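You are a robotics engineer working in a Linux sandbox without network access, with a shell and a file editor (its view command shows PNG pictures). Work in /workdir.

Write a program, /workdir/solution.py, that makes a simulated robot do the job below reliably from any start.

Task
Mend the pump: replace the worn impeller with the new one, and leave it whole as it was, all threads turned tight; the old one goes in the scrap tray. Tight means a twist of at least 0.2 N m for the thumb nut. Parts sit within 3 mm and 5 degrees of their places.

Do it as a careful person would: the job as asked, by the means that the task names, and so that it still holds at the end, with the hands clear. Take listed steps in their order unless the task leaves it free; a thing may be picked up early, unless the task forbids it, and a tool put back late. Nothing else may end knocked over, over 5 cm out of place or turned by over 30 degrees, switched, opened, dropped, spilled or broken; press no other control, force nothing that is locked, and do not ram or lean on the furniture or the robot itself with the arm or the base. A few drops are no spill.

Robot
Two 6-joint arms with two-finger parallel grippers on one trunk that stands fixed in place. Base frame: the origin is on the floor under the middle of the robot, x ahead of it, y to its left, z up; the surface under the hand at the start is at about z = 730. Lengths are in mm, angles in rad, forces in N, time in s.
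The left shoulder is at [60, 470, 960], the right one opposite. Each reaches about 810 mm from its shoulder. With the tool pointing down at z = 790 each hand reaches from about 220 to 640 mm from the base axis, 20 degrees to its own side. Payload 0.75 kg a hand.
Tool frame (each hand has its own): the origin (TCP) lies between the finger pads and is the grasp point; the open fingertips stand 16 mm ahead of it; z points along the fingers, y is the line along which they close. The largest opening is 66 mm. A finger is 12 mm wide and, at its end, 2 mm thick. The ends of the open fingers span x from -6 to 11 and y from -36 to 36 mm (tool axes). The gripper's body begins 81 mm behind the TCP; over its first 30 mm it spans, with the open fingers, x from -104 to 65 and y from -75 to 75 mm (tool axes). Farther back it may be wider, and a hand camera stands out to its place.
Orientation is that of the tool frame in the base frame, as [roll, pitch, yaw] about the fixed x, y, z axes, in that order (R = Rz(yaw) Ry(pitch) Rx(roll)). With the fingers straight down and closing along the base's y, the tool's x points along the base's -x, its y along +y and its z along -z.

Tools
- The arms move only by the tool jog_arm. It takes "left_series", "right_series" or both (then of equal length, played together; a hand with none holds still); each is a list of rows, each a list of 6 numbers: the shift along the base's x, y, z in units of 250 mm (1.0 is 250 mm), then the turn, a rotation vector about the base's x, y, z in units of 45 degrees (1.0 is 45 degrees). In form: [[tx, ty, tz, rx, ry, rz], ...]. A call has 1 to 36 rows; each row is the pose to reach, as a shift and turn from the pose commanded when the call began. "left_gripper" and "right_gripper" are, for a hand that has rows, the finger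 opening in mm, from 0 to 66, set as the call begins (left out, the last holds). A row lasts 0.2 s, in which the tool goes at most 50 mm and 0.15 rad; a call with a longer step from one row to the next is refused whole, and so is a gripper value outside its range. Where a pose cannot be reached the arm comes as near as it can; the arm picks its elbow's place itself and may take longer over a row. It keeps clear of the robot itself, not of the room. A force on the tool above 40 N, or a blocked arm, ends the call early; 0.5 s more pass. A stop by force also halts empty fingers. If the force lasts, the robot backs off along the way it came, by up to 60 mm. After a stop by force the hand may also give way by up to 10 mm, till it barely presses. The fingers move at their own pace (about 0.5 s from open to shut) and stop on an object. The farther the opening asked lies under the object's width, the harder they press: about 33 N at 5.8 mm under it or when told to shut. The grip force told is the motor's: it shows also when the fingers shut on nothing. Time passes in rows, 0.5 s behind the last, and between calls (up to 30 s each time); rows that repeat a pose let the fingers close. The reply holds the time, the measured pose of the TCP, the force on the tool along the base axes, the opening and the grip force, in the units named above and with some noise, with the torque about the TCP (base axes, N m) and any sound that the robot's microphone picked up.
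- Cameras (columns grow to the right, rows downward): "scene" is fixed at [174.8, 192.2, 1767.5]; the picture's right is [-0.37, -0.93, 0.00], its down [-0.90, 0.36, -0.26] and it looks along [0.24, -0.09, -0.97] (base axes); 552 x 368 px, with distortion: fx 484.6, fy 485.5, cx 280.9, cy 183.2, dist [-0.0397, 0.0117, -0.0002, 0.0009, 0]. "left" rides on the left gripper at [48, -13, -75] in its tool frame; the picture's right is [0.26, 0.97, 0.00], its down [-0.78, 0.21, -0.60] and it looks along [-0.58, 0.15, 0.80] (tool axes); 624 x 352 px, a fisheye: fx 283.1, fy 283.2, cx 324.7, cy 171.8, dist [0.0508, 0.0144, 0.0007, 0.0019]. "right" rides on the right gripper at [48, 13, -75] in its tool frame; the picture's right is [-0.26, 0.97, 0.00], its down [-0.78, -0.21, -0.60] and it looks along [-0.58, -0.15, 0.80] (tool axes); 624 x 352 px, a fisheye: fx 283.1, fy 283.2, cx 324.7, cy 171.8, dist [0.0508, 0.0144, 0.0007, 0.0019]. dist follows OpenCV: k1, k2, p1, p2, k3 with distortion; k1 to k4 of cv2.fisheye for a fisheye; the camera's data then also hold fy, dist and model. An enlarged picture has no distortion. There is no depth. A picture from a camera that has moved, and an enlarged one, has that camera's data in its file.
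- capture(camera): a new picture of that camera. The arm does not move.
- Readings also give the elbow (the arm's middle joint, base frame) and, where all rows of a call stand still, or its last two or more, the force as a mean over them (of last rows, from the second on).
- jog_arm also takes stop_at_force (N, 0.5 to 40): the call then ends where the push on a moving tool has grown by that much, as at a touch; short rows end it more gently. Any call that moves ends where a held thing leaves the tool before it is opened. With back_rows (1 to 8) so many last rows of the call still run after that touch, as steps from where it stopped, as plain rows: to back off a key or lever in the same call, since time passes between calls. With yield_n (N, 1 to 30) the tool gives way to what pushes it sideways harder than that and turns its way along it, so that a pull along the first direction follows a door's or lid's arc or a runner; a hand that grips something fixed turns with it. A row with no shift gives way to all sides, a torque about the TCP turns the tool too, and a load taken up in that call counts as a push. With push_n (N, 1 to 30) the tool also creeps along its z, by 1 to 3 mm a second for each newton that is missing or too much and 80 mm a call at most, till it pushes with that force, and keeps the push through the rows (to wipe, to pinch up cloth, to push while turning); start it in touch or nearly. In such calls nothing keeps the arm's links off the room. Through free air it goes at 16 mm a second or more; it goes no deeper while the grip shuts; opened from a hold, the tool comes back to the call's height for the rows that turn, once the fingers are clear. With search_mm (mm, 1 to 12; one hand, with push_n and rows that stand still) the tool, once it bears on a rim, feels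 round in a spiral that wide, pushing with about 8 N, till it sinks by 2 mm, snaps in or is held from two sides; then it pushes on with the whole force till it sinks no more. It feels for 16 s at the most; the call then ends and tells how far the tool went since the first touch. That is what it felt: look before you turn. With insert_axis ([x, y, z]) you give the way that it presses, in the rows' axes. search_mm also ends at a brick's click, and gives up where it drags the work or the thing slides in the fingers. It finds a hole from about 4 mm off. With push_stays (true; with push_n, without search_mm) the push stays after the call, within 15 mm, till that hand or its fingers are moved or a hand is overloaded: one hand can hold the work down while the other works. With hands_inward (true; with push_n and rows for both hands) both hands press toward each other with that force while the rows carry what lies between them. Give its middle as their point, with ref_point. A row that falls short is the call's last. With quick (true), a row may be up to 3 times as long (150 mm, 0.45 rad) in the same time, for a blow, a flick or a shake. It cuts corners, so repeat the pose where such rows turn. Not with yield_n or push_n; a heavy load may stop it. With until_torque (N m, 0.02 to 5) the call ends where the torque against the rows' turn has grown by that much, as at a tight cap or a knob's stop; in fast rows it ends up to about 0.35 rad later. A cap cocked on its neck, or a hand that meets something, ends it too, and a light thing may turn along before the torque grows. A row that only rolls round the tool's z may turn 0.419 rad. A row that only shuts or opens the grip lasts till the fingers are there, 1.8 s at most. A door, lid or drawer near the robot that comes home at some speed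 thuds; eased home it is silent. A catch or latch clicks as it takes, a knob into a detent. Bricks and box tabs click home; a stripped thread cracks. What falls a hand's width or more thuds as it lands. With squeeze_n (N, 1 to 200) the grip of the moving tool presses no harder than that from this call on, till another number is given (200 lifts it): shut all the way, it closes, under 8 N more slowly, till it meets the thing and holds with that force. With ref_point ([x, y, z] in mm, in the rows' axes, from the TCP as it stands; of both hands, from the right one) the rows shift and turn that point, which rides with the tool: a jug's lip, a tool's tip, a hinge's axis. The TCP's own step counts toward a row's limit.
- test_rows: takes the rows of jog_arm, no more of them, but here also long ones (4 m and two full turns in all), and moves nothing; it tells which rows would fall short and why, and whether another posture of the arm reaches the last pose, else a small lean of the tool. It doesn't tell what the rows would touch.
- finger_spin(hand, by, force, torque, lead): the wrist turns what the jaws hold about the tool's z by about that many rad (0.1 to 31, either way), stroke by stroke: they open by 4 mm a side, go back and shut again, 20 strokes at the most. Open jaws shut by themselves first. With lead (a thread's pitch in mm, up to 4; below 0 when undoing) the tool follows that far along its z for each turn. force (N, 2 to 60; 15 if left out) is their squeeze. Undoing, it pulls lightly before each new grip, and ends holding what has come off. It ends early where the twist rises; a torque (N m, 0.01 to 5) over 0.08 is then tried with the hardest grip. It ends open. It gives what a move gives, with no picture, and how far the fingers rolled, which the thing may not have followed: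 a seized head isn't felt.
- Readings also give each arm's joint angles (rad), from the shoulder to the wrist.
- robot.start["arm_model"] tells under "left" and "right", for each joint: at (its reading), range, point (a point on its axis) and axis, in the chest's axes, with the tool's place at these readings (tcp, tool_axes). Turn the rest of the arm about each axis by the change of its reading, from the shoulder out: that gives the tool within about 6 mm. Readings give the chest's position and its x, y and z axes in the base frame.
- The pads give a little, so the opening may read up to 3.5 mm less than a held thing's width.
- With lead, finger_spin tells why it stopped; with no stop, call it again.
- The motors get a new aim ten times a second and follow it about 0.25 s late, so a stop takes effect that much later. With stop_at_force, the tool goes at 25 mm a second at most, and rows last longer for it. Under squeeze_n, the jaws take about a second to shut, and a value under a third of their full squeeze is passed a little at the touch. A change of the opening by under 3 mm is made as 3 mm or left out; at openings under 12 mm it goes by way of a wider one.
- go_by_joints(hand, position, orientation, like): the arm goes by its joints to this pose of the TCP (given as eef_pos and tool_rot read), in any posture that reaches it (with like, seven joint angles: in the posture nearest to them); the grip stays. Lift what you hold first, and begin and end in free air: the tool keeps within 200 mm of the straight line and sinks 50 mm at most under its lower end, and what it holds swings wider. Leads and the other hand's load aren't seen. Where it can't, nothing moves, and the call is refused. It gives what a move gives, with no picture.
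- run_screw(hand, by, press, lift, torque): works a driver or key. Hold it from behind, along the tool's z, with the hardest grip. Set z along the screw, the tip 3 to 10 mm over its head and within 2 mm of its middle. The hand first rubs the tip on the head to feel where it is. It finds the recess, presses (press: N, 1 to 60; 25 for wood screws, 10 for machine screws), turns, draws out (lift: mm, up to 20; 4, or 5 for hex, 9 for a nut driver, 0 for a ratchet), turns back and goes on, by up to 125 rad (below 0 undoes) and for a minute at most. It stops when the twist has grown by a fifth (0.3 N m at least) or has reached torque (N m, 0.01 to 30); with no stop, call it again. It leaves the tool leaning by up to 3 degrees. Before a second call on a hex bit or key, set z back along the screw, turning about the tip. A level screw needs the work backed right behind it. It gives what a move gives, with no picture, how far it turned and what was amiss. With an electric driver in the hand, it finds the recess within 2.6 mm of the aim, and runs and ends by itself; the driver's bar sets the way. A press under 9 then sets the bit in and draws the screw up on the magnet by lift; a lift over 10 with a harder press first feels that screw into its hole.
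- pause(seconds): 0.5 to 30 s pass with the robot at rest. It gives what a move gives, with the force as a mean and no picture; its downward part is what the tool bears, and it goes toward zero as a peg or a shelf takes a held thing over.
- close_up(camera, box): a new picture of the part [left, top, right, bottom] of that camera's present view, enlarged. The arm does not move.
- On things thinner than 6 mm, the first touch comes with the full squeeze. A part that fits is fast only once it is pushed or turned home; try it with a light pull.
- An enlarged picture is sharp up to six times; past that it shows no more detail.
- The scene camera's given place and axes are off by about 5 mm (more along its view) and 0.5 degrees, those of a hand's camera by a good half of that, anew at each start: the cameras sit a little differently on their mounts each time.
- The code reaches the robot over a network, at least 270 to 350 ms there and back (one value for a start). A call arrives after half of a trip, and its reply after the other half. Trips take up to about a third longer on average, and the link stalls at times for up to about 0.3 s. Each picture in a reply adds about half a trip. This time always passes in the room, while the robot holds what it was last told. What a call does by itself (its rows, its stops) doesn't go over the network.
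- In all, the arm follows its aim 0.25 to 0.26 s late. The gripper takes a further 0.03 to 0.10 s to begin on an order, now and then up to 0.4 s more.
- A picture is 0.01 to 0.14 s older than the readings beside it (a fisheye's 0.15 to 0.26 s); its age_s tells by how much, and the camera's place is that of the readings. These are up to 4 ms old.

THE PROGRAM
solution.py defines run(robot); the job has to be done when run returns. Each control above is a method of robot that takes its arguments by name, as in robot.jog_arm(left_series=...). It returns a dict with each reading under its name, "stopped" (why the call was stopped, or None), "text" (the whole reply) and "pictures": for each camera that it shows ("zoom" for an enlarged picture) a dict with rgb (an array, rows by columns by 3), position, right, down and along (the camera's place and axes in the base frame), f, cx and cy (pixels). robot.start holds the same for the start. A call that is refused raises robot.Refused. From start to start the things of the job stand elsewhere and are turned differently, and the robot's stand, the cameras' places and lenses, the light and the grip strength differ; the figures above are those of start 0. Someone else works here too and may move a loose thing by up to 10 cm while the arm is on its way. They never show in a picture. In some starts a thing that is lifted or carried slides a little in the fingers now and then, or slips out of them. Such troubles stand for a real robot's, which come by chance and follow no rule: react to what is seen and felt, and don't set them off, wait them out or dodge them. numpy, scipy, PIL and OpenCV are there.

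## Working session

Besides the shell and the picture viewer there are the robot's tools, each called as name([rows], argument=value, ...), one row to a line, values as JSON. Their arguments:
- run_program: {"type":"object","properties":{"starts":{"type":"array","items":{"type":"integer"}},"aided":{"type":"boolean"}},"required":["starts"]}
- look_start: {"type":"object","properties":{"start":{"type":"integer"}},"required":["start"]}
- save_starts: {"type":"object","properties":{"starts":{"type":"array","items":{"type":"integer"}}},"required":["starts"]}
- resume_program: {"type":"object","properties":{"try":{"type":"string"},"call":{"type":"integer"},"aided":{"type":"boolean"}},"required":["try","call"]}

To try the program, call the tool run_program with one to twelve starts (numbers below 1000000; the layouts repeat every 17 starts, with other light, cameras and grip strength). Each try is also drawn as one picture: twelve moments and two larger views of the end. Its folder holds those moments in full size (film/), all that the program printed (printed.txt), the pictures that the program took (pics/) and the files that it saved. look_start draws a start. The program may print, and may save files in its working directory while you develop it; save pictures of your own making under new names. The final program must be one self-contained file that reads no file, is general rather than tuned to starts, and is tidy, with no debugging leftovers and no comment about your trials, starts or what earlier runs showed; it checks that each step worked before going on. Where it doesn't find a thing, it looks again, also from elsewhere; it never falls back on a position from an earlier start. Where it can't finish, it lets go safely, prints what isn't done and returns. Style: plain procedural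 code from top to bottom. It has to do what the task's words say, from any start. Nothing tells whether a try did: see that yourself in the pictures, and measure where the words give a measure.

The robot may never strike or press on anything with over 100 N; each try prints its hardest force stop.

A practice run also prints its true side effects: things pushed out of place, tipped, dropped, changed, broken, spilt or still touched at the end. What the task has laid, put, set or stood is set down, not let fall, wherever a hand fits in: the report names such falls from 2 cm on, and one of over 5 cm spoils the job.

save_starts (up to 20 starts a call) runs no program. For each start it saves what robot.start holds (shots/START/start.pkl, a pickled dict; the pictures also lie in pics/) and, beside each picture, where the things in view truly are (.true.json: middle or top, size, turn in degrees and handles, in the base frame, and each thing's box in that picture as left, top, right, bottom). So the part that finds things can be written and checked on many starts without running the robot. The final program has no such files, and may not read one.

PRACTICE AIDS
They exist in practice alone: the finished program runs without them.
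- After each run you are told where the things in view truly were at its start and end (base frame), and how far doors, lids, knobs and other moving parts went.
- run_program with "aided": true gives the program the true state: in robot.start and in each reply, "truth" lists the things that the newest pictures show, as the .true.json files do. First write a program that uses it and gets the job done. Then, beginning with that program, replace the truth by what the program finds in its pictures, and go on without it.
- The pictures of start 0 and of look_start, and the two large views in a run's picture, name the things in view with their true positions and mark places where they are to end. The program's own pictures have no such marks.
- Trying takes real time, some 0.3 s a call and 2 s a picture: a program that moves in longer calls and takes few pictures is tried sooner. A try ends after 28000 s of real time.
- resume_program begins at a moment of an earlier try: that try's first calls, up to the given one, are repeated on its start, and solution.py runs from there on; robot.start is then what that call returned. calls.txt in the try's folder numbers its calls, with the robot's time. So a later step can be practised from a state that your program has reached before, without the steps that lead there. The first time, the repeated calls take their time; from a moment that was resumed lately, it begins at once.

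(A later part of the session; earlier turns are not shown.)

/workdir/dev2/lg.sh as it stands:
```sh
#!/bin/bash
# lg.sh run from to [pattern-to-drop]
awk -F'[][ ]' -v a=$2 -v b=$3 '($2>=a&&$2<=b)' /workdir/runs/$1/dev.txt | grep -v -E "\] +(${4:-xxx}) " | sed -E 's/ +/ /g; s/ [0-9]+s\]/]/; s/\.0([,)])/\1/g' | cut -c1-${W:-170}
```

```bash
cd /workdir && W=180 dev2/lg.sh 033_start109 412 432 "xx" | cut -c1-165; echo; W=180 dev2/lg.sh 033_start109 455 512 "settle" | grep -v "fit.*share 0.[0-4]" | grep -v "move.* 9[26][0-9].* w 6[56]" | cut -c1-165
```

```text
[412] move left (470.0 12.9 892.3 | h -47.8 tilt 9.3 -10.2) off [ 0.12 0.25 0.49 0.03 -0.12 0.01] F [ 3. -2.1 0.3] T [ 0.02 0.05 -0.01] w 35.3 0
[413] move left (470.0 12.9 922.3 | h -47.8 tilt 9.3 -10.2) off [ 0.13 -0.61 2.3 -0.07 0.09 0.03] F [-3.3 2.5 -1. ] T [-0.07 -0.04 0.05] w 66.1 0
[413] IS_ON_SEAT left right thumb nut
[414] fit 92 pump share 0.76 n 196 (471.9 77.0 742.0 | h -0.6 tilt 0.0 -0) moved [ 0.52 0.02 -0.38 0.01 0.01 -0.55] [(486, 79, 802, -90, 0)]
[415] fit 93 right thumb nut share 0.97 n 66 (470.8 11.5 856.7 | h -0.6 tilt 0.0 0.5) moved [-0.32 0.56 0.72 -0.46 0.04 -0. ] [(481, 259, 750, 23, 0), (479, 13, 864,
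[415] TIGHTEN left right thumb nut
[416] move left (469.6 12.7 913.2 | h -47.6 tilt 8.2 -9) off [ 0.78 -0.45 2.8 -0.22 -0.19 -0.23] F [-0.2 -0.1 -0.1] T [ 0.07 0.1 -0.02] w 66.1 0
[417] fit 94 pump share 0.80 n 234 (471.9 77.0 742.0 | h -0.2 tilt 0.0 0) moved [ 0.05 0.03 -0.02 -0.01 0. 0.43] [(486, 79, 802, -90, 0)]
[418] move left (470.1 12.7 893.2 | h -47.5 tilt 8.3 -9) off [ 0.26 -0.07 1.41 -0.13 -0.12 0.16] F [ 4.9 -6.2 1.7] T [0.06 0.12 0.03] w 31.8 0
[419] move left (470.1 12.7 871.2 | h -47.5 tilt 8.3 -9) off [ 0.52 -0.99 -0.47 0.05 0.03 -0.22] F [ 1.1 -0.8 0.5] T [ 0.05 0.08 -0.02] w 31.8 0
[421] settle 2 off [0.01 0.11 0.03 0.31 0.25 0.18] trim [ 1.11 -1.81 14.43 1.54 -16.28 -0.42]
[422] roll 2.850 at 2.837 32 [ -1.22 -65.05 125.88] F [ 6.6 -7.5 0.5] T [0.07 0.1 0.02] w 31.8 0
[423] fingers 22 F [ 6.9 -6.7 1.1] T [ 0.08 0.23 -0.06] w 24.1 7
[424] roll -2.850 at -2.845 None [ -3.63 -65.53 126.38] F [ 6.1 -6.7 0.7] T [0.07 0.09 0.02] w 22.4 1
[425] TEXT heard: thud
[425] roll 2.850 at 2.835 32 [ -1.61 -65.75 130.87] F [ 0.6 -2. 0.3] T [-0.09 -0.03 0.05] w 32.5 0
[426] fingers 22 F [ 5.4 -6.6 0.8] T [ 0.11 0.13 -0.02] w 22.4 0
[427] roll -2.850 at -2.844 None [ -1.63 -64.43 127.77] F [ 3.3 -4.1 -0.2] T [ 0. -0.01 0.04] w 22.4 0
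[428] roll 2.850 at 2.835 32 [ -0.4 -66.26 133.57] F [ 4.1 -5.3 1.5] T [0.13 0.07 0. ] w 32.5 0
[429] fingers 22 F [-0.1 -0.5 0.2] T [-0.08 -0.04 -0.01] w 22.4 0
[430] roll -2.850 at -2.843 None [ -1.31 -65.65 132.37] F [ 1.2 -2.4 -0.3] T [-0.06 -0.03 0.02] w 22.4 0
[431] roll 2.850 at 2.837 32 [ -1.72 -65.04 129.97] F [-2.8 2.5 -1. ] T [-0.1 -0.07 0.02] w 32.5 0
[432] fingers 22 F [ 2.9 -3.2 0.5] T [0.04 0.08 0. ] w 22.4 0

[455] roll -0.042 at -0.059 32 [ -0.59 -65.37 137.87] F [-8. 8.7 -0.6] T [-0.06 -0.1 -0.05] w 32.5 0
[456] move left (470.1 12.7 893.2 | h -47.5 tilt 8.3 -9) off [ 1.27 -0.78 1.72 -0.22 -0.19 0.04] F [ 5.1 -6.6 1.7] T [ 0.08 0.14 -0.02] w 32.5 0
[457] move left (470.1 12.7 913.2 | h -47.5 tilt 8.3 -9) off [ 0.13 -0.36 -1.38 -0.04 -0.04 0.02] F [ 2.9 -3.5 0.4] T [0.07 0.14 0. ] w 66.1 0
[457] TROUBLE in tighten the right thumb nut did not take its thread
[457] RECOVER
[458] fingers 66.0 F [ 3.4 -2.8 -1. ] T [0.08 0.1 0. ] w 66.1 0
[459] FASTEN right thumb nut
[459] INSTALL right thumb nut
[459] PARK left right thumb nut
[459] PICK left right thumb nut
[461] TROUBLE in pick the right thumb nut is not where it was
[461] RECOVER
[462] fingers 66.0 F [-1.1 2.1 -1.7] T [-0.06 -0.03 0. ] w 66.1 0
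[462] SEARCH right thumb nut
[462] SPOT_FROM_HAND left right thumb nut
[470] SPOT_FROM_HAND left right thumb nut
[476] SPOT_FROM_HAND left right thumb nut
[489] move left (330.0 599.8 1010.1 | h 25.8 tilt 0.0 0) off [-1.27 -0.91 -0.79 -0.25 -0.1 -0.04] F [-0.3 -0.6 -1.1] T [-0.02 0.02 0.01] w 66.1 0
[489] SPOT_FROM_AFAR right thumb nut
[491] fit 215 right thumb nut share 0.62 n 45 (320.2 -16.3 742.3 | h -0.0 tilt -0.0 0) moved [-0.51 0.11 0.26 -0. -0. -0.01] [(481, 259, 750, 23, 0), (329, -15, 750,
[491] FASTEN right thumb nut
[491] INSTALL right thumb nut
[491] PICK left right thumb nut
[492] move left (319.0 -14.1 1009.3 | h -61.1 tilt 6.3 -11.4) off [-1.62 2.28 0.3 0.19 0. -0.17] F [ 0.1 0.9 -1.8] T [ 0.05 0.06 -0.03] w 66.1 0
[493] move left (319.0 -14.1 807.6 | h -61.1 tilt 6.3 -11.4) off [ 0.17 1.61 2.74 -0.05 -0.16 0.15] F [-1.6 2. -0.2] T [ 0. 0.06 -0.04] w 66.1 0
[494] fit 216 right thumb nut share 0.96 n 73 (320.7 -17.3 742.3 | h -0.6 tilt -0.0 -0) moved [ 0.45 -0.93 0.3 0. -0. -0.64] [(481, 259, 750, 23, 0), (329, -15, 750,
[495] move left (319.4 -15.1 781.9 | h -61.1 tilt 6.3 -11.4) off [-0.74 0.89 1.02 -0.01 0.15 0.1 ] F [-1.4 3.8 0.3] T [-0.09 -0.03 -0.01] w 38.8 0
[496] move left (319.4 -15.1 765.9 | h -61.1 tilt 6.3 -11.4) off [ 0.28 -0.48 1.07 -0.34 -0.08 0.13] F [ 0.6 -2.2 -1.2] T [0.07 0. 0.01] w 38.8 0
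[497] fingers 0 F [ 0.9 -1.4 0.5] T [ 0.03 0.02 -0.01] w 24.5 33
[498] move left (319.5 -15.5 782.0 | h -61.0 tilt 6.4 -11.8) off [-0.51 0.27 -1.24 0.05 0.16 0.08] F [ 1.2 -2.5 -1.4] T [ 0.02 0.01 -0.02] w 24.5 33
[498] INSERT left
[499] move left (319.0 -15.3 924.0 | h -60.9 tilt 6.2 -11.7) off [ 0.05 1.74 -1.33 0.13 0.12 0.05] F [ 0.9 -2. -0.6] T [ 0.11 0.04 -0.01] w 24.5 33
[500] move left (470.4 12.5 924.0 | h -47.5 tilt 8.9 -10) off [ 0.92 -1.43 4.55 -0.05 -0.04 0.1 ] F [-6.5 7.6 -3. ] T [-0.1 -0.07 0.06] w 24.5 33
[501] move left (470.4 12.5 900.6 | h -47.5 tilt 8.9 -10) off [ 0.71 -0.57 1.29 -0.14 -0.11 0.14] F [-4.5 5.8 -3.5] T [-0.09 -0.07 0.02] w 24.5 33
[502] fit 217 pump share 0.79 n 200 (470.3 78.4 742.6 | h -0.2 tilt -0.0 0) moved [-1.64 1.38 0.66 -0.04 -0. -0.04] [(486, 79, 802, -90, 0)]
[502] CHECK_GRASP left
[503] fit 218 right thumb nut share 0.93 n 42 (472.2 10.8 878.4 | h 13.1 tilt -0.3 0.2) moved [-0.4 0.49 0.8 -0.08 -0.06 -0. ] [(481, 259, 750, 23, 0), (480, 12, 886
[503] fit 219 right thumb nut share 0.96 n 43 (471.4 11.4 879.4 | h 13.1 tilt -0.1 0.1) moved [-1.28 1.08 1.81 0.01 0.16 0. ] [(481, 259, 750, 23, 0), (480, 12, 886,
[504] move left (469.1 13.4 889.5 | h -47.5 tilt 8.9 -9.9) off [ 0.84 -0.97 1.63 -0.22 -0.17 -0.33] F [-0.9 0.8 -1.9] T [-0.07 -0.08 -0.01] w 24.5 33
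[507] move left (469.1 13.4 881.5 | h -47.5 tilt 8.9 -9.9) off [ 0.1 -0.32 -0.97 -0.02 -0.22 0.01] F [ 0.3 -0.4 -1.9] T [-0.07 -0.04 -0.03] w 24.5 33
[508] move left (469.2 13.1 878.0 | h -47.5 tilt 8.9 -9.9) off [ 1.22 -1.02 7.03 -0.35 -0.28 0.01] F [-1.9 1. 2.3] T [0.15 0.19 0.02] w 24.5 33
[508] TROUBLE in insert the right thumb nut stuck on its way down
[508] RECOVER
[509] move left (470.4 12.1 905.0 | h -47.5 tilt 9.1 -10.2) off [ 0.56 -1.19 -0.21 -0.14 -0.19 -0.07] F [-1.3 1.4 -0.8] T [-0.06 -0.07 -0.02] w 24.5 33
[510] move left (471.0 10.9 924.0 | h -47.6 tilt 9.3 -10.4) off [ 1.07 -0.11 -1.46 0.16 -0.01 0.06] F [ 6.2 -7.2 1.3] T [0.07 0.11 0.06] w 24.5 34
[510] FASTEN right thumb nut
[510] INSTALL right thumb nut
[510] PARK left right thumb nut
[511] move left (359.0 -15.2 924.0 | h -46.1 tilt 9.1 -9.7) off [-0.67 0.6 0.44 -0.18 -0.08 0.02] F [ 0. 1.8 -0.8] T [-0.03 -0.03 0. ] w 24.5 33
[512] move left (359.0 -15.2 795.9 | h -46.1 tilt 9.1 -9.7) off [-0.62 -0.97 -0.65 -0.04 0.01 0.01] F [ 2. -4.1 -1.3] T [0.12 0.06 0.03] w 24.5 34
[512] SET_DOWN left
[512] CHECK_GRASP left
```

```bash
cd /workdir && wc -l src/p*.py && cat src/p1*.py src/p2*.py
```

```text
   87 src/p1_geometry.py
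   89 src/p2_solids.py
  180 src/p3_things.py
  164 src/p4_vision.py
  236 src/p5_arms.py
  257 src/p6_looking.py
  327 src/p7_handling.py
  145 src/p8_job.py
 1485 total
"""Mends the coolant pump: opens it, swaps the impeller, and builds it up again.

Lengths are in mm and angles in rad. A pose is a 4 x 4 matrix. Things are found by fitting
the edges of simple solid models to the pictures; the same fits calibrate each arm.
"""
from types import SimpleNamespace as Record

import cv2
import numpy as np
from scipy.optimize import least_squares
from scipy.spatial import ConvexHull, cKDTree

UP = np.array([0.0, 0.0, 1.0])


def altered(record, **changes):
    return Record(**{**vars(record), **changes})


# ---------------------------------------------------------------- poses

def rotation(vector):
    return cv2.Rodrigues(np.array(vector, float))[0]


def rotation_vector(matrix):
    skew = np.array([matrix[2, 1] - matrix[1, 2], matrix[0, 2] - matrix[2, 0], matrix[1, 0] - matrix[0, 1]]) / 2
    return skew if np.trace(matrix) > 2.9999 else cv2.Rodrigues(np.array(matrix))[0].ravel()


def make_pose(position=(0, 0, 0), axes=np.eye(3)):
    pose = np.eye(4)
    pose[:3, :3], pose[:3, 3] = axes, position
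    return pose


def upright(position, heading=0.0):
    return make_pose(position, rotation(heading * UP))


def heading_of(pose):
    return np.arctan2(pose[1, 0] - pose[0, 1], pose[0, 0] + pose[1, 1])


def tilt_of(pose):
    return np.arccos(min(pose[2, 2], 1.0))


def inverse(pose):
    return make_pose(-pose[:3, 3] @ pose[:3, :3], pose[:3, :3].T)


def carried(pose, points):
    return np.asarray(points, float) @ pose[:3, :3].T + pose[:3, 3]


def nudged(pose, change):
    """The pose shifted by change[:3] and turned about its own origin by change[3:]."""
    return make_pose(pose[:3, 3] + change[:3], rotation(change[3:]) @ pose[:3, :3])


def raised(pose, height):
    return make_pose(pose[:3, 3] + height * UP, pose[:3, :3])


def difference(goal, pose):
    """The change that nudges pose into goal."""
    return np.r_[goal[:3, 3] - pose[:3, 3], rotation_vector(goal[:3, :3] @ pose[:3, :3].T)]


def length(vectors):
    return np.linalg.norm(vectors, axis=-1)


def unit(vectors):
    return vectors / (length(vectors)[..., None] + 1e-12)


def wrapped(angle):
    return (angle + np.pi) % (2 * np.pi) - np.pi


def circle(radius, count, first=0.0):
    angles = first + np.arange(count) * 2 * np.pi / count
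    return radius * np.c_[np.cos(angles), np.sin(angles)]


# ---------------------------------------------------------------- solids and rays

def tube(radius, low, high, colour, hole=0.0, at=(0, 0), edges=True, shade=0.6):
    """An upright tube or disc; shade says how bright its flank looks beside its top."""
    return Record(planes=None, radius=radius, low=low, high=high, hole=hole, at=np.array(at, float),
                  colour=colour, edges=edges, shade=shade)


def hull(points, colour=None):
    """A convex solid. One without a colour only hides what lies behind it."""
    planes = np.unique(ConvexHull(points).equations.round(5), axis=0)
    return Record(planes=planes, colour=colour, edges=False, shade=0.6)


def box(x, y, z, colour=None, edges=True):
    solid = hull([(a, b, c) for a in x for b in y for c in z], colour)
    solid.corners = np.array([(x[0], y[0]), (x[1], y[0]), (x[1], y[1]), (x[0], y[1])], float)
    solid.low, solid.high, solid.edges = z[0], z[1], edges and colour is not None
    return solid


def first_hit(solid, eye, rays):
    """How far each ray goes till it meets the solid, and whether it meets a level face."""
    with np.errstate(all="ignore"):
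        if solid.planes is not None:
            slope = rays @ solid.planes[:, :3].T
            reach = -(solid.planes[:, :3] @ eye + solid.planes[:, 3]) / slope
            entries = np.where(slope < 0, reach, -np.inf)
            enter, leave = entries.max(1), np.where(slope >= 0, reach, np.inf).min(1)
            level = np.abs(solid.planes[entries.argmax(1), 2]) > 0.9
        else:
            offset = eye[:2] - solid.at
            square, along = (rays[:, :2] ** 2).sum(1), rays[:, :2] @ offset
            outer, inner = (np.sqrt(along ** 2 - square * (offset @ offset - radius ** 2))
                            for radius in (solid.radius, solid.hole))
            faces = np.array([solid.low - eye[2], solid.high - eye[2]])[:, None] / rays[:, 2]
            enter = np.maximum(faces.min(0), (-along - outer) / square)
            leave = np.minimum(faces.max(0), (-along + outer) / square)
            enter = np.where(np.abs(enter * square + along) < inner, (-along + inner) / square, enter)
            level = enter == faces.min(0)
        return np.where((enter < leave) & (enter > 0), enter, np.inf), level


def cast(things, eye, rays):
    """The distance and the expected colour along each ray; NaN where the colour is unknown."""
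    nearest, colours = np.full(len(rays), np.inf), np.full((len(rays), 3), np.nan)
    for thing in things:
        local_eye, local_rays = carried(inverse(thing.pose), eye), rays @ thing.pose[:3, :3]
        for solid in thing.solids:
            distance, level = first_hit(solid, local_eye, local_rays)
            closer = distance < nearest
            nearest[closer] = distance[closer]
            colours[closer] = np.outer(np.where(level[closer], 1.0, solid.shade), solid.colour or [np.nan] * 3)
    return nearest, colours


def line_points(start, end, count):
    """Rows of a point on the line and the line's direction."""
    start, end = np.array(start, float), np.array(end, float)
    points = start + np.outer((np.arange(count) + 0.5) / count, end - start)
    return np.c_[points, np.tile(unit(end - start), (count, 1))]


def outline(solids, eye):
    """Rows of point and direction on all edges of the solids, and on their flanks as seen from the eye."""
    rows = []
    for solid in (solid for solid in solids if solid.edges):
        if solid.planes is not None:
            for start, end in zip(solid.corners, np.roll(solid.corners, -1, 0)):
                count = int(np.clip(length(end - start) / 3, 2, 30))
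                rows += [line_points([*start, z], [*end, z], count) for z in (solid.low, solid.high)]
            continue
        rims = [(solid.radius, solid.high), (solid.hole, solid.high)]
        if solid.high - solid.low > 0.5:
            rims += [(solid.radius, solid.low), (solid.hole, solid.low)]
        for radius, z in rims:
            if radius:
                ring = circle(1, 4 if radius < 2.5 else 20 if radius < 7 else 40 if radius < 22 else 72)
                level = np.ones(len(ring))
                rows.append(np.c_[solid.at + radius * ring, z * level, -ring[:, 1], ring[:, 0], 0 * level])
        view = eye[:2] - solid.at
        if length(view) > 1.05 * solid.radius and solid.high - solid.low > 5:
            for side in (1, -1):
                angle = np.arctan2(view[1], view[0]) + side * np.arccos(solid.radius / length(view))
                flank = solid.at + circle(solid.radius, 1, angle)[0]
                rows.append(line_points([*flank, solid.low], [*flank, solid.high], 6))
    return np.vstack(rows)
```

```bash
cd /workdir && cat src/p3*.py src/p4*.py
```

```text
# ---------------------------------------------------------------- the things of the job

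WOOD, GREEN, BRASS, GREY = (205, 175, 125), (45, 85, 68), (215, 160, 45), (180, 178, 180)
DARK, STEEL, MESH, RED = (55, 53, 55), (225, 222, 218), (150, 148, 142), (165, 40, 38)
BROWN, SHADED_BRASS, BLUE = (105, 68, 45), (120, 88, 28), (88, 108, 135)
DULL_STEEL, SHADED_STEEL = (135, 130, 130), (95, 93, 93)
TABLE_TOP, BOARD_TOP = 730.0, 742.0
BOARD_ENDS = np.array([(-180, 140), (-400, 400)])
STUD_SPACING = 66.0
STUD_TOP = 120.0
SHAFT_TOP = 108.0
NUT_TIGHT, NUT_FREE = 108.0, 114.0


def make_thing(name, solids, radius, face, headings=1, shiny=False):
    """A thing's origin is the middle of its foot, and face the height of what shows most from above.

    headings says at how many turns, within half a circle, it has to be looked for.
    """
    return Record(name=name, solids=solids, radius=radius, face=face, headings=headings, shiny=shiny,
                  pose=None, seat=None, seated=False, heavy=False)


def make_part(thing, seat, entry, width, pinch, seated=True, heavy=False):
    """A part of the pump: its foot meets its guide at the height entry; it is gripped at the height pinch."""
    return altered(thing, seat=make_pose(seat), seated=seated, entry=entry, width=width, pinch=pinch, heavy=heavy)


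def make_pump():
    solids = [box((-59.6, 59.6), (-79.5, 79.5), (0, 8.3), GREEN), tube(50, 8, 75, GREEN, edges=False),
              tube(55.8, 74, 98, GREEN, 46.2), tube(46.2, 74, 76, SHADED_STEEL, edges=False),
              tube(4, 76, SHAFT_TOP - 0.8, DULL_STEEL, edges=False, shade=0.9),
              tube(3.2, SHAFT_TOP - 0.1, SHAFT_TOP, STEEL),
              box((-68, -30), (-27, 27), (18, 62)), box((30, 82), (-44, -16), (74, 102)),
              box((55, 65), (-245, -235), (0, 16))]
    for side in (1, -1):
        solids += [box((-12, 12), (side * 50, side * 78), (84, 98), GREEN, False),
                   tube(3, 98, STUD_TOP - 0.8, DULL_STEEL, at=(0, side * STUD_SPACING), shade=0.9),
                   tube(2.1, STUD_TOP - 0.1, STUD_TOP, STEEL, at=(0, side * STUD_SPACING))]
        for end in (1, -1):
            solids += [tube(4.7, 8.3, 11.8, STEEL, at=(end * 48, side * 68)),
                       box((end * 43, end * 68), (side * 80.5, side * 88), (0, 12)),
                       box((end * 60.5, end * 68), (side * 62, side * 88), (0, 12))]
    return make_thing("pump", solids, 75, 110, 8)


def make_impeller(name, colour, seated):
    solids = [tube(40, 0, 3, colour, 4.5), tube(10, 5, 22, colour, 4.5)]
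    return make_part(make_thing(name, solids, 44, 5), (0, 0, 78), SHAFT_TOP, 20, 18.5, seated, heavy=True)


def make_cap():
    solids = [tube(9.05, 0, 12, STEEL), tube(7, 13.9, 14, STEEL)]
    return make_part(make_thing("hub cap", solids, 12, 12, shiny=True), (0, 0, 100), SHAFT_TOP, 18, 8)


def make_cover():
    solids = [tube(55.9, 0, 5.8, GREY, 15.1), tube(21.8, 5.8, 24, GREY, 15.1)]
    for side in (1, -1):
        solids += [box((-10.9, 10.9), (side * 53, side * 77.8), (0, 5.8), GREY)]
    return make_part(make_thing("cover", solids, 62, 6, 12), (0, 0, 98), STUD_TOP, 44, 16, heavy=True)


def make_strainer():
    solids = [tube(26.9, 4, 32.7, DARK), tube(25.6, 4, 34, DARK, edges=False),
              box((-10.9, 10.9), (-77.8, 77.8), (0, 4), DARK)]
    for spot in [(0, 0), *circle(7, 6, np.radians(30)), *circle(13.5, 12), *circle(20, 18, np.radians(10))]:
        solids.append(tube(2.04, 34, 34.1, MESH, at=spot))
    return make_part(make_thing("strainer", solids, 58, 20, 12), (0, 0, 104), STUD_TOP, 54, 20)


def make_nut(name, side):
    solids = [tube(12.75, 6.6, 15.5, BRASS, shade=0.9), tube(7, 0, 7, BRASS, edges=False), tube(3.4, 15.5, 16, SHADED_BRASS)]
    return make_part(make_thing(name, solids, 15, 16), (0, side * STUD_SPACING, NUT_TIGHT), STUD_TOP, 26, 11.5)


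def make_tray():
    solids = [box((-58, 58), (-53, 53), (0, 4), RED, False)]
    for side in (1, -1):
        for x, y in (((-57, 57), (side * 56, side * 60)), ((side * 61, side * 65), (-52, 52))):
            solids += [box(x, y, (23, 25), RED), box(np.multiply(x, 0.95), np.multiply(y, 0.95), (0, 23), RED)]
    for solid in solids:
        solid.shade = 0.9
    return make_thing("scrap tray", solids, 75, 20, 8)


def make_fingers(width):
    solids = []
    for side in (1, -1):
        corners = [(-4, -1, 18), (11, -1, 18), (-4, 4, 18), (11, 4, 18), (-32, 4, -70), (28, 4, -70),
                   (-32, 36, -50), (28, 36, -50), (-32, 50, -80), (40, 50, -80), (40, 50, -45)]
        solids.append(hull([(x, side * (width / 2 + y), z) for x, y, z in corners]))
    return make_thing("fingers", solids, 0, 0)


def finger_edges(view, fingers, others):
    """The outline of the wide open fingers, which stand dark against what is behind them."""
    lines = [((9.1, 35.86, 14), (17.1, 53.06, -26), 14), ((-1.8, 33.15, 14), (-17.25, 37.45, -29), 14),
             ((7.15, 33, 16), (0.45, 33, 16), 8)]
    rows = np.vstack([line_points(np.multiply(start, side), np.multiply(end, side), count)
                      for side in ((1, 1, 1), (1, -1, 1)) for start, end, count in lines])
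    inside = np.c_[np.full(len(rows), 3), 37 * np.sign(rows[:, 1]), np.zeros(len(rows))]
    pixels, ahead, inside = (project(view, carried(fingers.pose, points))
                             for points in (rows[:, :3], rows[:, :3] + 0.1 * rows[:, 3:], inside))
    normals = unit(ahead - pixels) @ [[0, -1], [1, 0]]
    normals *= np.sign(((pixels - inside) * normals).sum(1))[:, None]
    return Record(points=rows[:, :3], normals=normals, steps=np.tile([1.0, 0, 0], (len(rows), 1)))


def make_ground(pump_pose):
    """The table and the board round the pump; while the pump's place is unknown, board everywhere."""
    wide, low = (-2000, 2000), TABLE_TOP - BOARD_TOP
    if pump_pose is None:
        return Record(solids=[box(wide, wide, (low - 1, low), WOOD, False)], pose=upright(BOARD_TOP * UP))
    return Record(solids=[box(wide, wide, (low - 1, low), BLUE, False), box(*BOARD_ENDS, (low, 0), WOOD, False)],
                  pose=pump_pose)


def ground_level(bench, thing, position):
    """The height at which the thing would stand at this position."""
    if bench.pump.pose is None or thing.name == "pump":
        return BOARD_TOP
    place = carried(inverse(bench.pump.pose), position)[:2]
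    return TABLE_TOP if length(place - np.clip(place, *BOARD_ENDS.T)) > 0.7 * thing.radius else BOARD_TOP


def make_bench(robot):
    """The arms and all things of the job, as they are before it."""
    bench = Record(robot=robot, left=make_arm(robot, "left"), right=make_arm(robot, "right"), ground=make_ground(None),
                   pump=make_pump(), tray=make_tray(), cap=make_cap(), cover=make_cover(), strainer=make_strainer(),
                   worn=make_impeller("worn impeller", BROWN, True), new=make_impeller("new impeller", BRASS, False),
                   nuts=[make_nut("right thumb nut", -1), make_nut("left thumb nut", 1)])
    bench.arm, bench.missing = bench.left, None
    bench.parts = [bench.worn, bench.new, bench.cap, bench.cover, bench.strainer, *bench.nuts]
    return bench


def shifted_solid(solid, offset):
    moved = altered(solid, low=solid.low + offset[2], high=solid.high + offset[2])
    if solid.planes is None:
        moved.at = solid.at + offset[:2]
    else:
        moved.corners = solid.corners + offset[:2]
        moved.planes = np.c_[solid.planes[:, :3], solid.planes[:, 3] - solid.planes[:, :3] @ offset]
    return moved


def assembly(bench, but=None):
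    """The pump with the parts that now sit on it, as one thing."""
    solids = bench.pump.solids + [shifted_solid(solid, part.seat[:3, 3]) for part in bench.parts
                                  if part.seated and part is not but for solid in part.solids]
    return altered(bench.pump, solids=solids)


def others(bench, thing):
    """All things with a known place but this one."""
    loose = [other for other in [bench.tray, *bench.parts] if not other.seated]
    whole = [] if thing.name == "pump" else [assembly(bench, thing)]
    return [other for other in whole + loose if other.pose is not None and other.name != thing.name]


def put_pump(bench, pose):
    bench.pump.pose, bench.ground = pose, make_ground(pose)
    for part in bench.parts:
        if part.seated:
            part.pose = pose @ part.seat


def top_points(thing):
    """Points round the top of each of the thing's solids."""
    rows = []
    for solid in thing.solids:
        if solid.planes is None:
            ring = solid.at + circle(solid.radius, 2 + int(solid.radius / 2))
        else:
            ring = np.linspace(solid.corners, np.roll(solid.corners, 1, 0), 8, endpoint=False).reshape(-1, 2)
        rows.append(np.c_[ring, np.full(len(ring), solid.high)])
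    return carried(thing.pose, np.vstack(rows))


# ---------------------------------------------------------------- pictures

TONE_MIX = np.array([[0.33, 0.33, 0.33], [0.9, 0, -0.9], [-0.75, 1.5, -0.75]])


def tone(colours):
    """Brightness and two hues, on a scale on which differences hardly depend on the light."""
    return np.log(colours + 20.0) @ TONE_MIX.T


def given_pose(picture):
    left, _, right = np.linalg.svd(np.array([picture["right"], picture["down"], picture["along"]]).T)
    return make_pose(picture["position"], left @ right)


def make_view(picture, pose, hiding=()):
    """A picture with its lens, the camera's pose and the things known to stand in the way."""
    grain = 1 if picture.get("model") else 2
    image = cv2.GaussianBlur(picture["rgb"].astype(np.float32), (0, 0), 0.7 * grain)
    return Record(image=image, grain=grain, pose=pose, hiding=list(hiding), model=picture.get("model"),
                  focal=np.array([picture["f"], picture.get("fy", picture["f"])]),
                  middle=np.array([picture["cx"], picture["cy"]]), lens=np.array(picture.get("dist", [0.0] * 5)))


def project(view, points):
    local = carried(inverse(view.pose), points)
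    if view.model == "fisheye":
        angle = np.arctan2(length(local[..., :2]), local[..., 2])
        flat = unit(local[..., :2]) * (angle * np.polyval([*view.lens[::-1], 1], angle ** 2))[..., None]
    else:
        flat = local[..., :2] / np.maximum(local[..., 2:], 1.0)
        square = np.minimum((flat ** 2).sum(-1, keepdims=True), 1.0)
        flat = flat * (1 + square * (view.lens[0] + square * view.lens[1]))
    return flat * view.focal + view.middle


def in_picture(view, pixels, margin=4):
    return ((pixels > margin) & (pixels < np.array(view.image.shape[1::-1]) - 1 - margin)).all(-1)


def sample(image, pixels):
    return cv2.remap(image, pixels.astype(np.float32), None, cv2.INTER_LINEAR, borderMode=cv2.BORDER_REPLICATE)


def visible_edges(view, thing, others):
    """The thing's edge points that should show, each with its normal in the picture and its step in tone."""
    eye = view.pose[:3, 3]
    rows = outline(thing.solids, carried(inverse(thing.pose), eye))
    points, directions = carried(thing.pose, rows[:, :3]), rows[:, 3:] @ thing.pose[:3, :3].T
    pixels = project(view, points)
    normals = unit(project(view, points + 0.1 * directions) - pixels) @ [[0, -1], [1, 0]]
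    aside = unit(np.cross(points - eye, directions))
    aside *= np.sign(((project(view, points + 0.1 * aside) - pixels) * normals).sum(1))[:, None]
    aside *= (1.5 * view.grain / view.focal[0] * length(points - eye))[:, None]
    rays = unit(np.vstack([points, points - aside, points + aside]) - eye)
    distance, colours = cast([thing, *others, *view.hiding], eye, rays)
    _, before, after = np.split(tone(colours), 3)
    keep = (in_picture(view, pixels) & (distance[:len(points)] > length(points - eye) - 3)
            & (length(np.cross(unit(points - eye), directions)) > 0.2))
    if not thing.shiny:
        keep &= length(after - before) > 0.3
    return Record(points=rows[keep, :3], normals=normals[keep], steps=np.nan_to_num(after - before)[keep] * (not thing.shiny))


def likeness(seen, expected):
    """From 0 to 1: how well steps in tone agree with the expected ones. Where zero is expected, any step does."""
    along = np.clip((seen * unit(expected)).sum(-1), 0, None)
    agreement = along ** 2 / (length(seen) + 1e-6) / (0.5 * length(expected) + 1e-6)
    return np.tanh(np.where(length(expected) > 0, agreement, length(seen) / 0.15))


def match_edges(view, pixels, edges, reach):
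    """For each edge point the likeliest edge in the picture along its normal, and the trust in it."""
    offsets = np.arange(-reach - 2, reach + 2.01, 0.5)
    profile = sample(view.image, pixels[:, None] + view.grain * offsets[:, None] * edges.normals[:, None])
    tones = tone(profile)
    slope = length(profile[:, 4:-2] - profile[:, 2:-4])
    before, here, after = slope[:, :-2], slope[:, 1:-1], slope[:, 2:]
    offsets = offsets[4:-4]
    score = (likeness(tones[:, 7:-1] - tones[:, 1:-7], edges.steps[:, None])
             * ((here >= before) & (here > after)) * np.exp(-0.5 * (offsets / reach) ** 2))
    fine = offsets + 0.25 * np.clip((before - after) / np.minimum(before - 2 * here + after, -1e-6), -1, 1)
    best = np.arange(len(pixels)), score.argmax(1)
    return pixels + view.grain * fine[best][:, None] * edges.normals, np.where(score[best] > 0.15, score[best], 0)


def best_shift(view, pixels, edges, reach):
    """The shift of the whole outline in the picture at which it fits best."""
    span = view.grain * np.arange(-reach, reach + 0.01, 1.5)
    shifts = np.stack(np.meshgrid(span, span), -1).reshape(-1, 2)
    few = slice(None, None, len(pixels) // 300 + 1)
    before, after = (tone(sample(view.image, (pixels + side * view.grain * edges.normals)[few, None] + shifts))
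                     for side in (-2, 2))
    return shifts[likeness(after - before, edges.steps[few, None]).mean(0).argmax()]


def fit(view, thing, others, spread, reach=12, find_edges=visible_edges):
    """Fits the thing's pose to the view; spread says how far each of its six numbers may be off.

    Gives the pose, its covariance, and the count and share of the expected edge points that were found.
    """
    change, prior = np.zeros(6), np.diag(np.array(spread, float) ** -2)
    trial = altered(thing)
    for stage, window in enumerate((6, 4, 2.5, 2) if reach else (3, 2)):
        edges = find_edges(view, trial, others)
        if len(edges.points) < 12:
            return Record(pose=thing.pose, share=0.0, count=0, expected=0)
        pixels = project(view, carried(trial.pose, edges.points))
        if reach and stage == 0:
            pixels += best_shift(view, pixels, edges, reach)
        targets, trust = match_edges(view, pixels, edges, window)

        def misses(guess):
            shown = project(view, carried(nudged(thing.pose, guess), edges.points))
            return ((shown - targets) * edges.normals).sum(1) / view.grain

        for step in range(8):
            miss = misses(change)
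            slopes = np.array([(misses(change + probe) - miss) / probe.max()
                               for probe in np.diag([0.01] * 3 + [1e-4] * 3)])
            scale = max(0.5, 2 * (window + reach * (stage == 0)) * 0.55 ** step)
            weighted = slopes * trust / (1 + (miss / scale) ** 2) ** 2
            information = weighted @ slopes.T + prior
            change = change - np.linalg.solve(information, weighted @ miss + prior @ change)
        trial.pose = nudged(thing.pose, change)
    play = 0.6 * view.focal[0] / view.grain / length(carried(trial.pose, edges.points) - view.pose[:3, 3])
    found = (trust > 0) & (np.abs(misses(change)) < np.clip(play, 1, 1.6))
    return Record(pose=trial.pose, covariance=np.linalg.inv(information), share=found.mean(), count=found.sum(),
                  expected=len(found))


def look_alikes(view, thing, ground, radius, headings):
    """Poses within radius of the thing's own where the view has its colours, the likeliest first."""
    eye, centre = view.pose[:3, 3], thing.pose[:3, 3]
    cell, half = thing.radius / 14, 19
    tile = min(radius, 0.2 * length(eye - centre))
    span = half + int(tile / cell) + 1
    steps = np.arange(-span, span + 1) * cell
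    grid = np.stack([*np.meshgrid(steps, steps), np.full((len(steps),) * 2, thing.face)], -1)
    inner = slice(span - half, span + half + 1)
    image = cv2.GaussianBlur(view.image, (0, 0), 0.4 * cell * view.focal[0] / length(eye - centre))
    count = int(np.ceil((radius - tile) / (2 * tile)))
    found = []
    for index in np.ndindex(2 * count + 1, 2 * count + 1):
        middle = centre + 2 * tile * np.array([index[0] - count, index[1] - count, 0])
        pixels, rays = project(view, middle + grid), unit(middle + grid - eye)
        shown = in_picture(view, pixels, 0)
        shown &= np.isinf(cast(view.hiding, eye, rays.reshape(-1, 3))[0]).reshape(shown.shape)
        if shown.sum() < 600:
            continue
        real = tone(sample(image, pixels)).astype(np.float32)
        real[~shown] = np.median(real[shown], 0)
        for heading in headings:
            trial = altered(thing, pose=upright(middle, heading))
            model = tone(cast([trial, ground], eye, rays[inner, inner].reshape(-1, 3))[1])
            model = np.nan_to_num(model - np.nanmean(model, 0)).astype(np.float32)
            model = cv2.GaussianBlur(model.reshape(2 * half + 1, -1, 3), (0, 0), 0.7)
            contrast = cv2.matchTemplate(real, model, cv2.TM_CCOEFF) / ((model ** 2).sum() + 1e-6)
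            score = cv2.matchTemplate(real, model, cv2.TM_CCOEFF_NORMED) * np.clip(2 * contrast, 0, 1)
            row, column = np.unravel_index(score.argmax(), score.shape)
            found.append((score.max(), upright(middle + [steps[column + half], steps[row + half], 0], heading)))
    return [pose for score, pose in sorted(found, key=lambda item: -item[0]) if score > 0.3]
```

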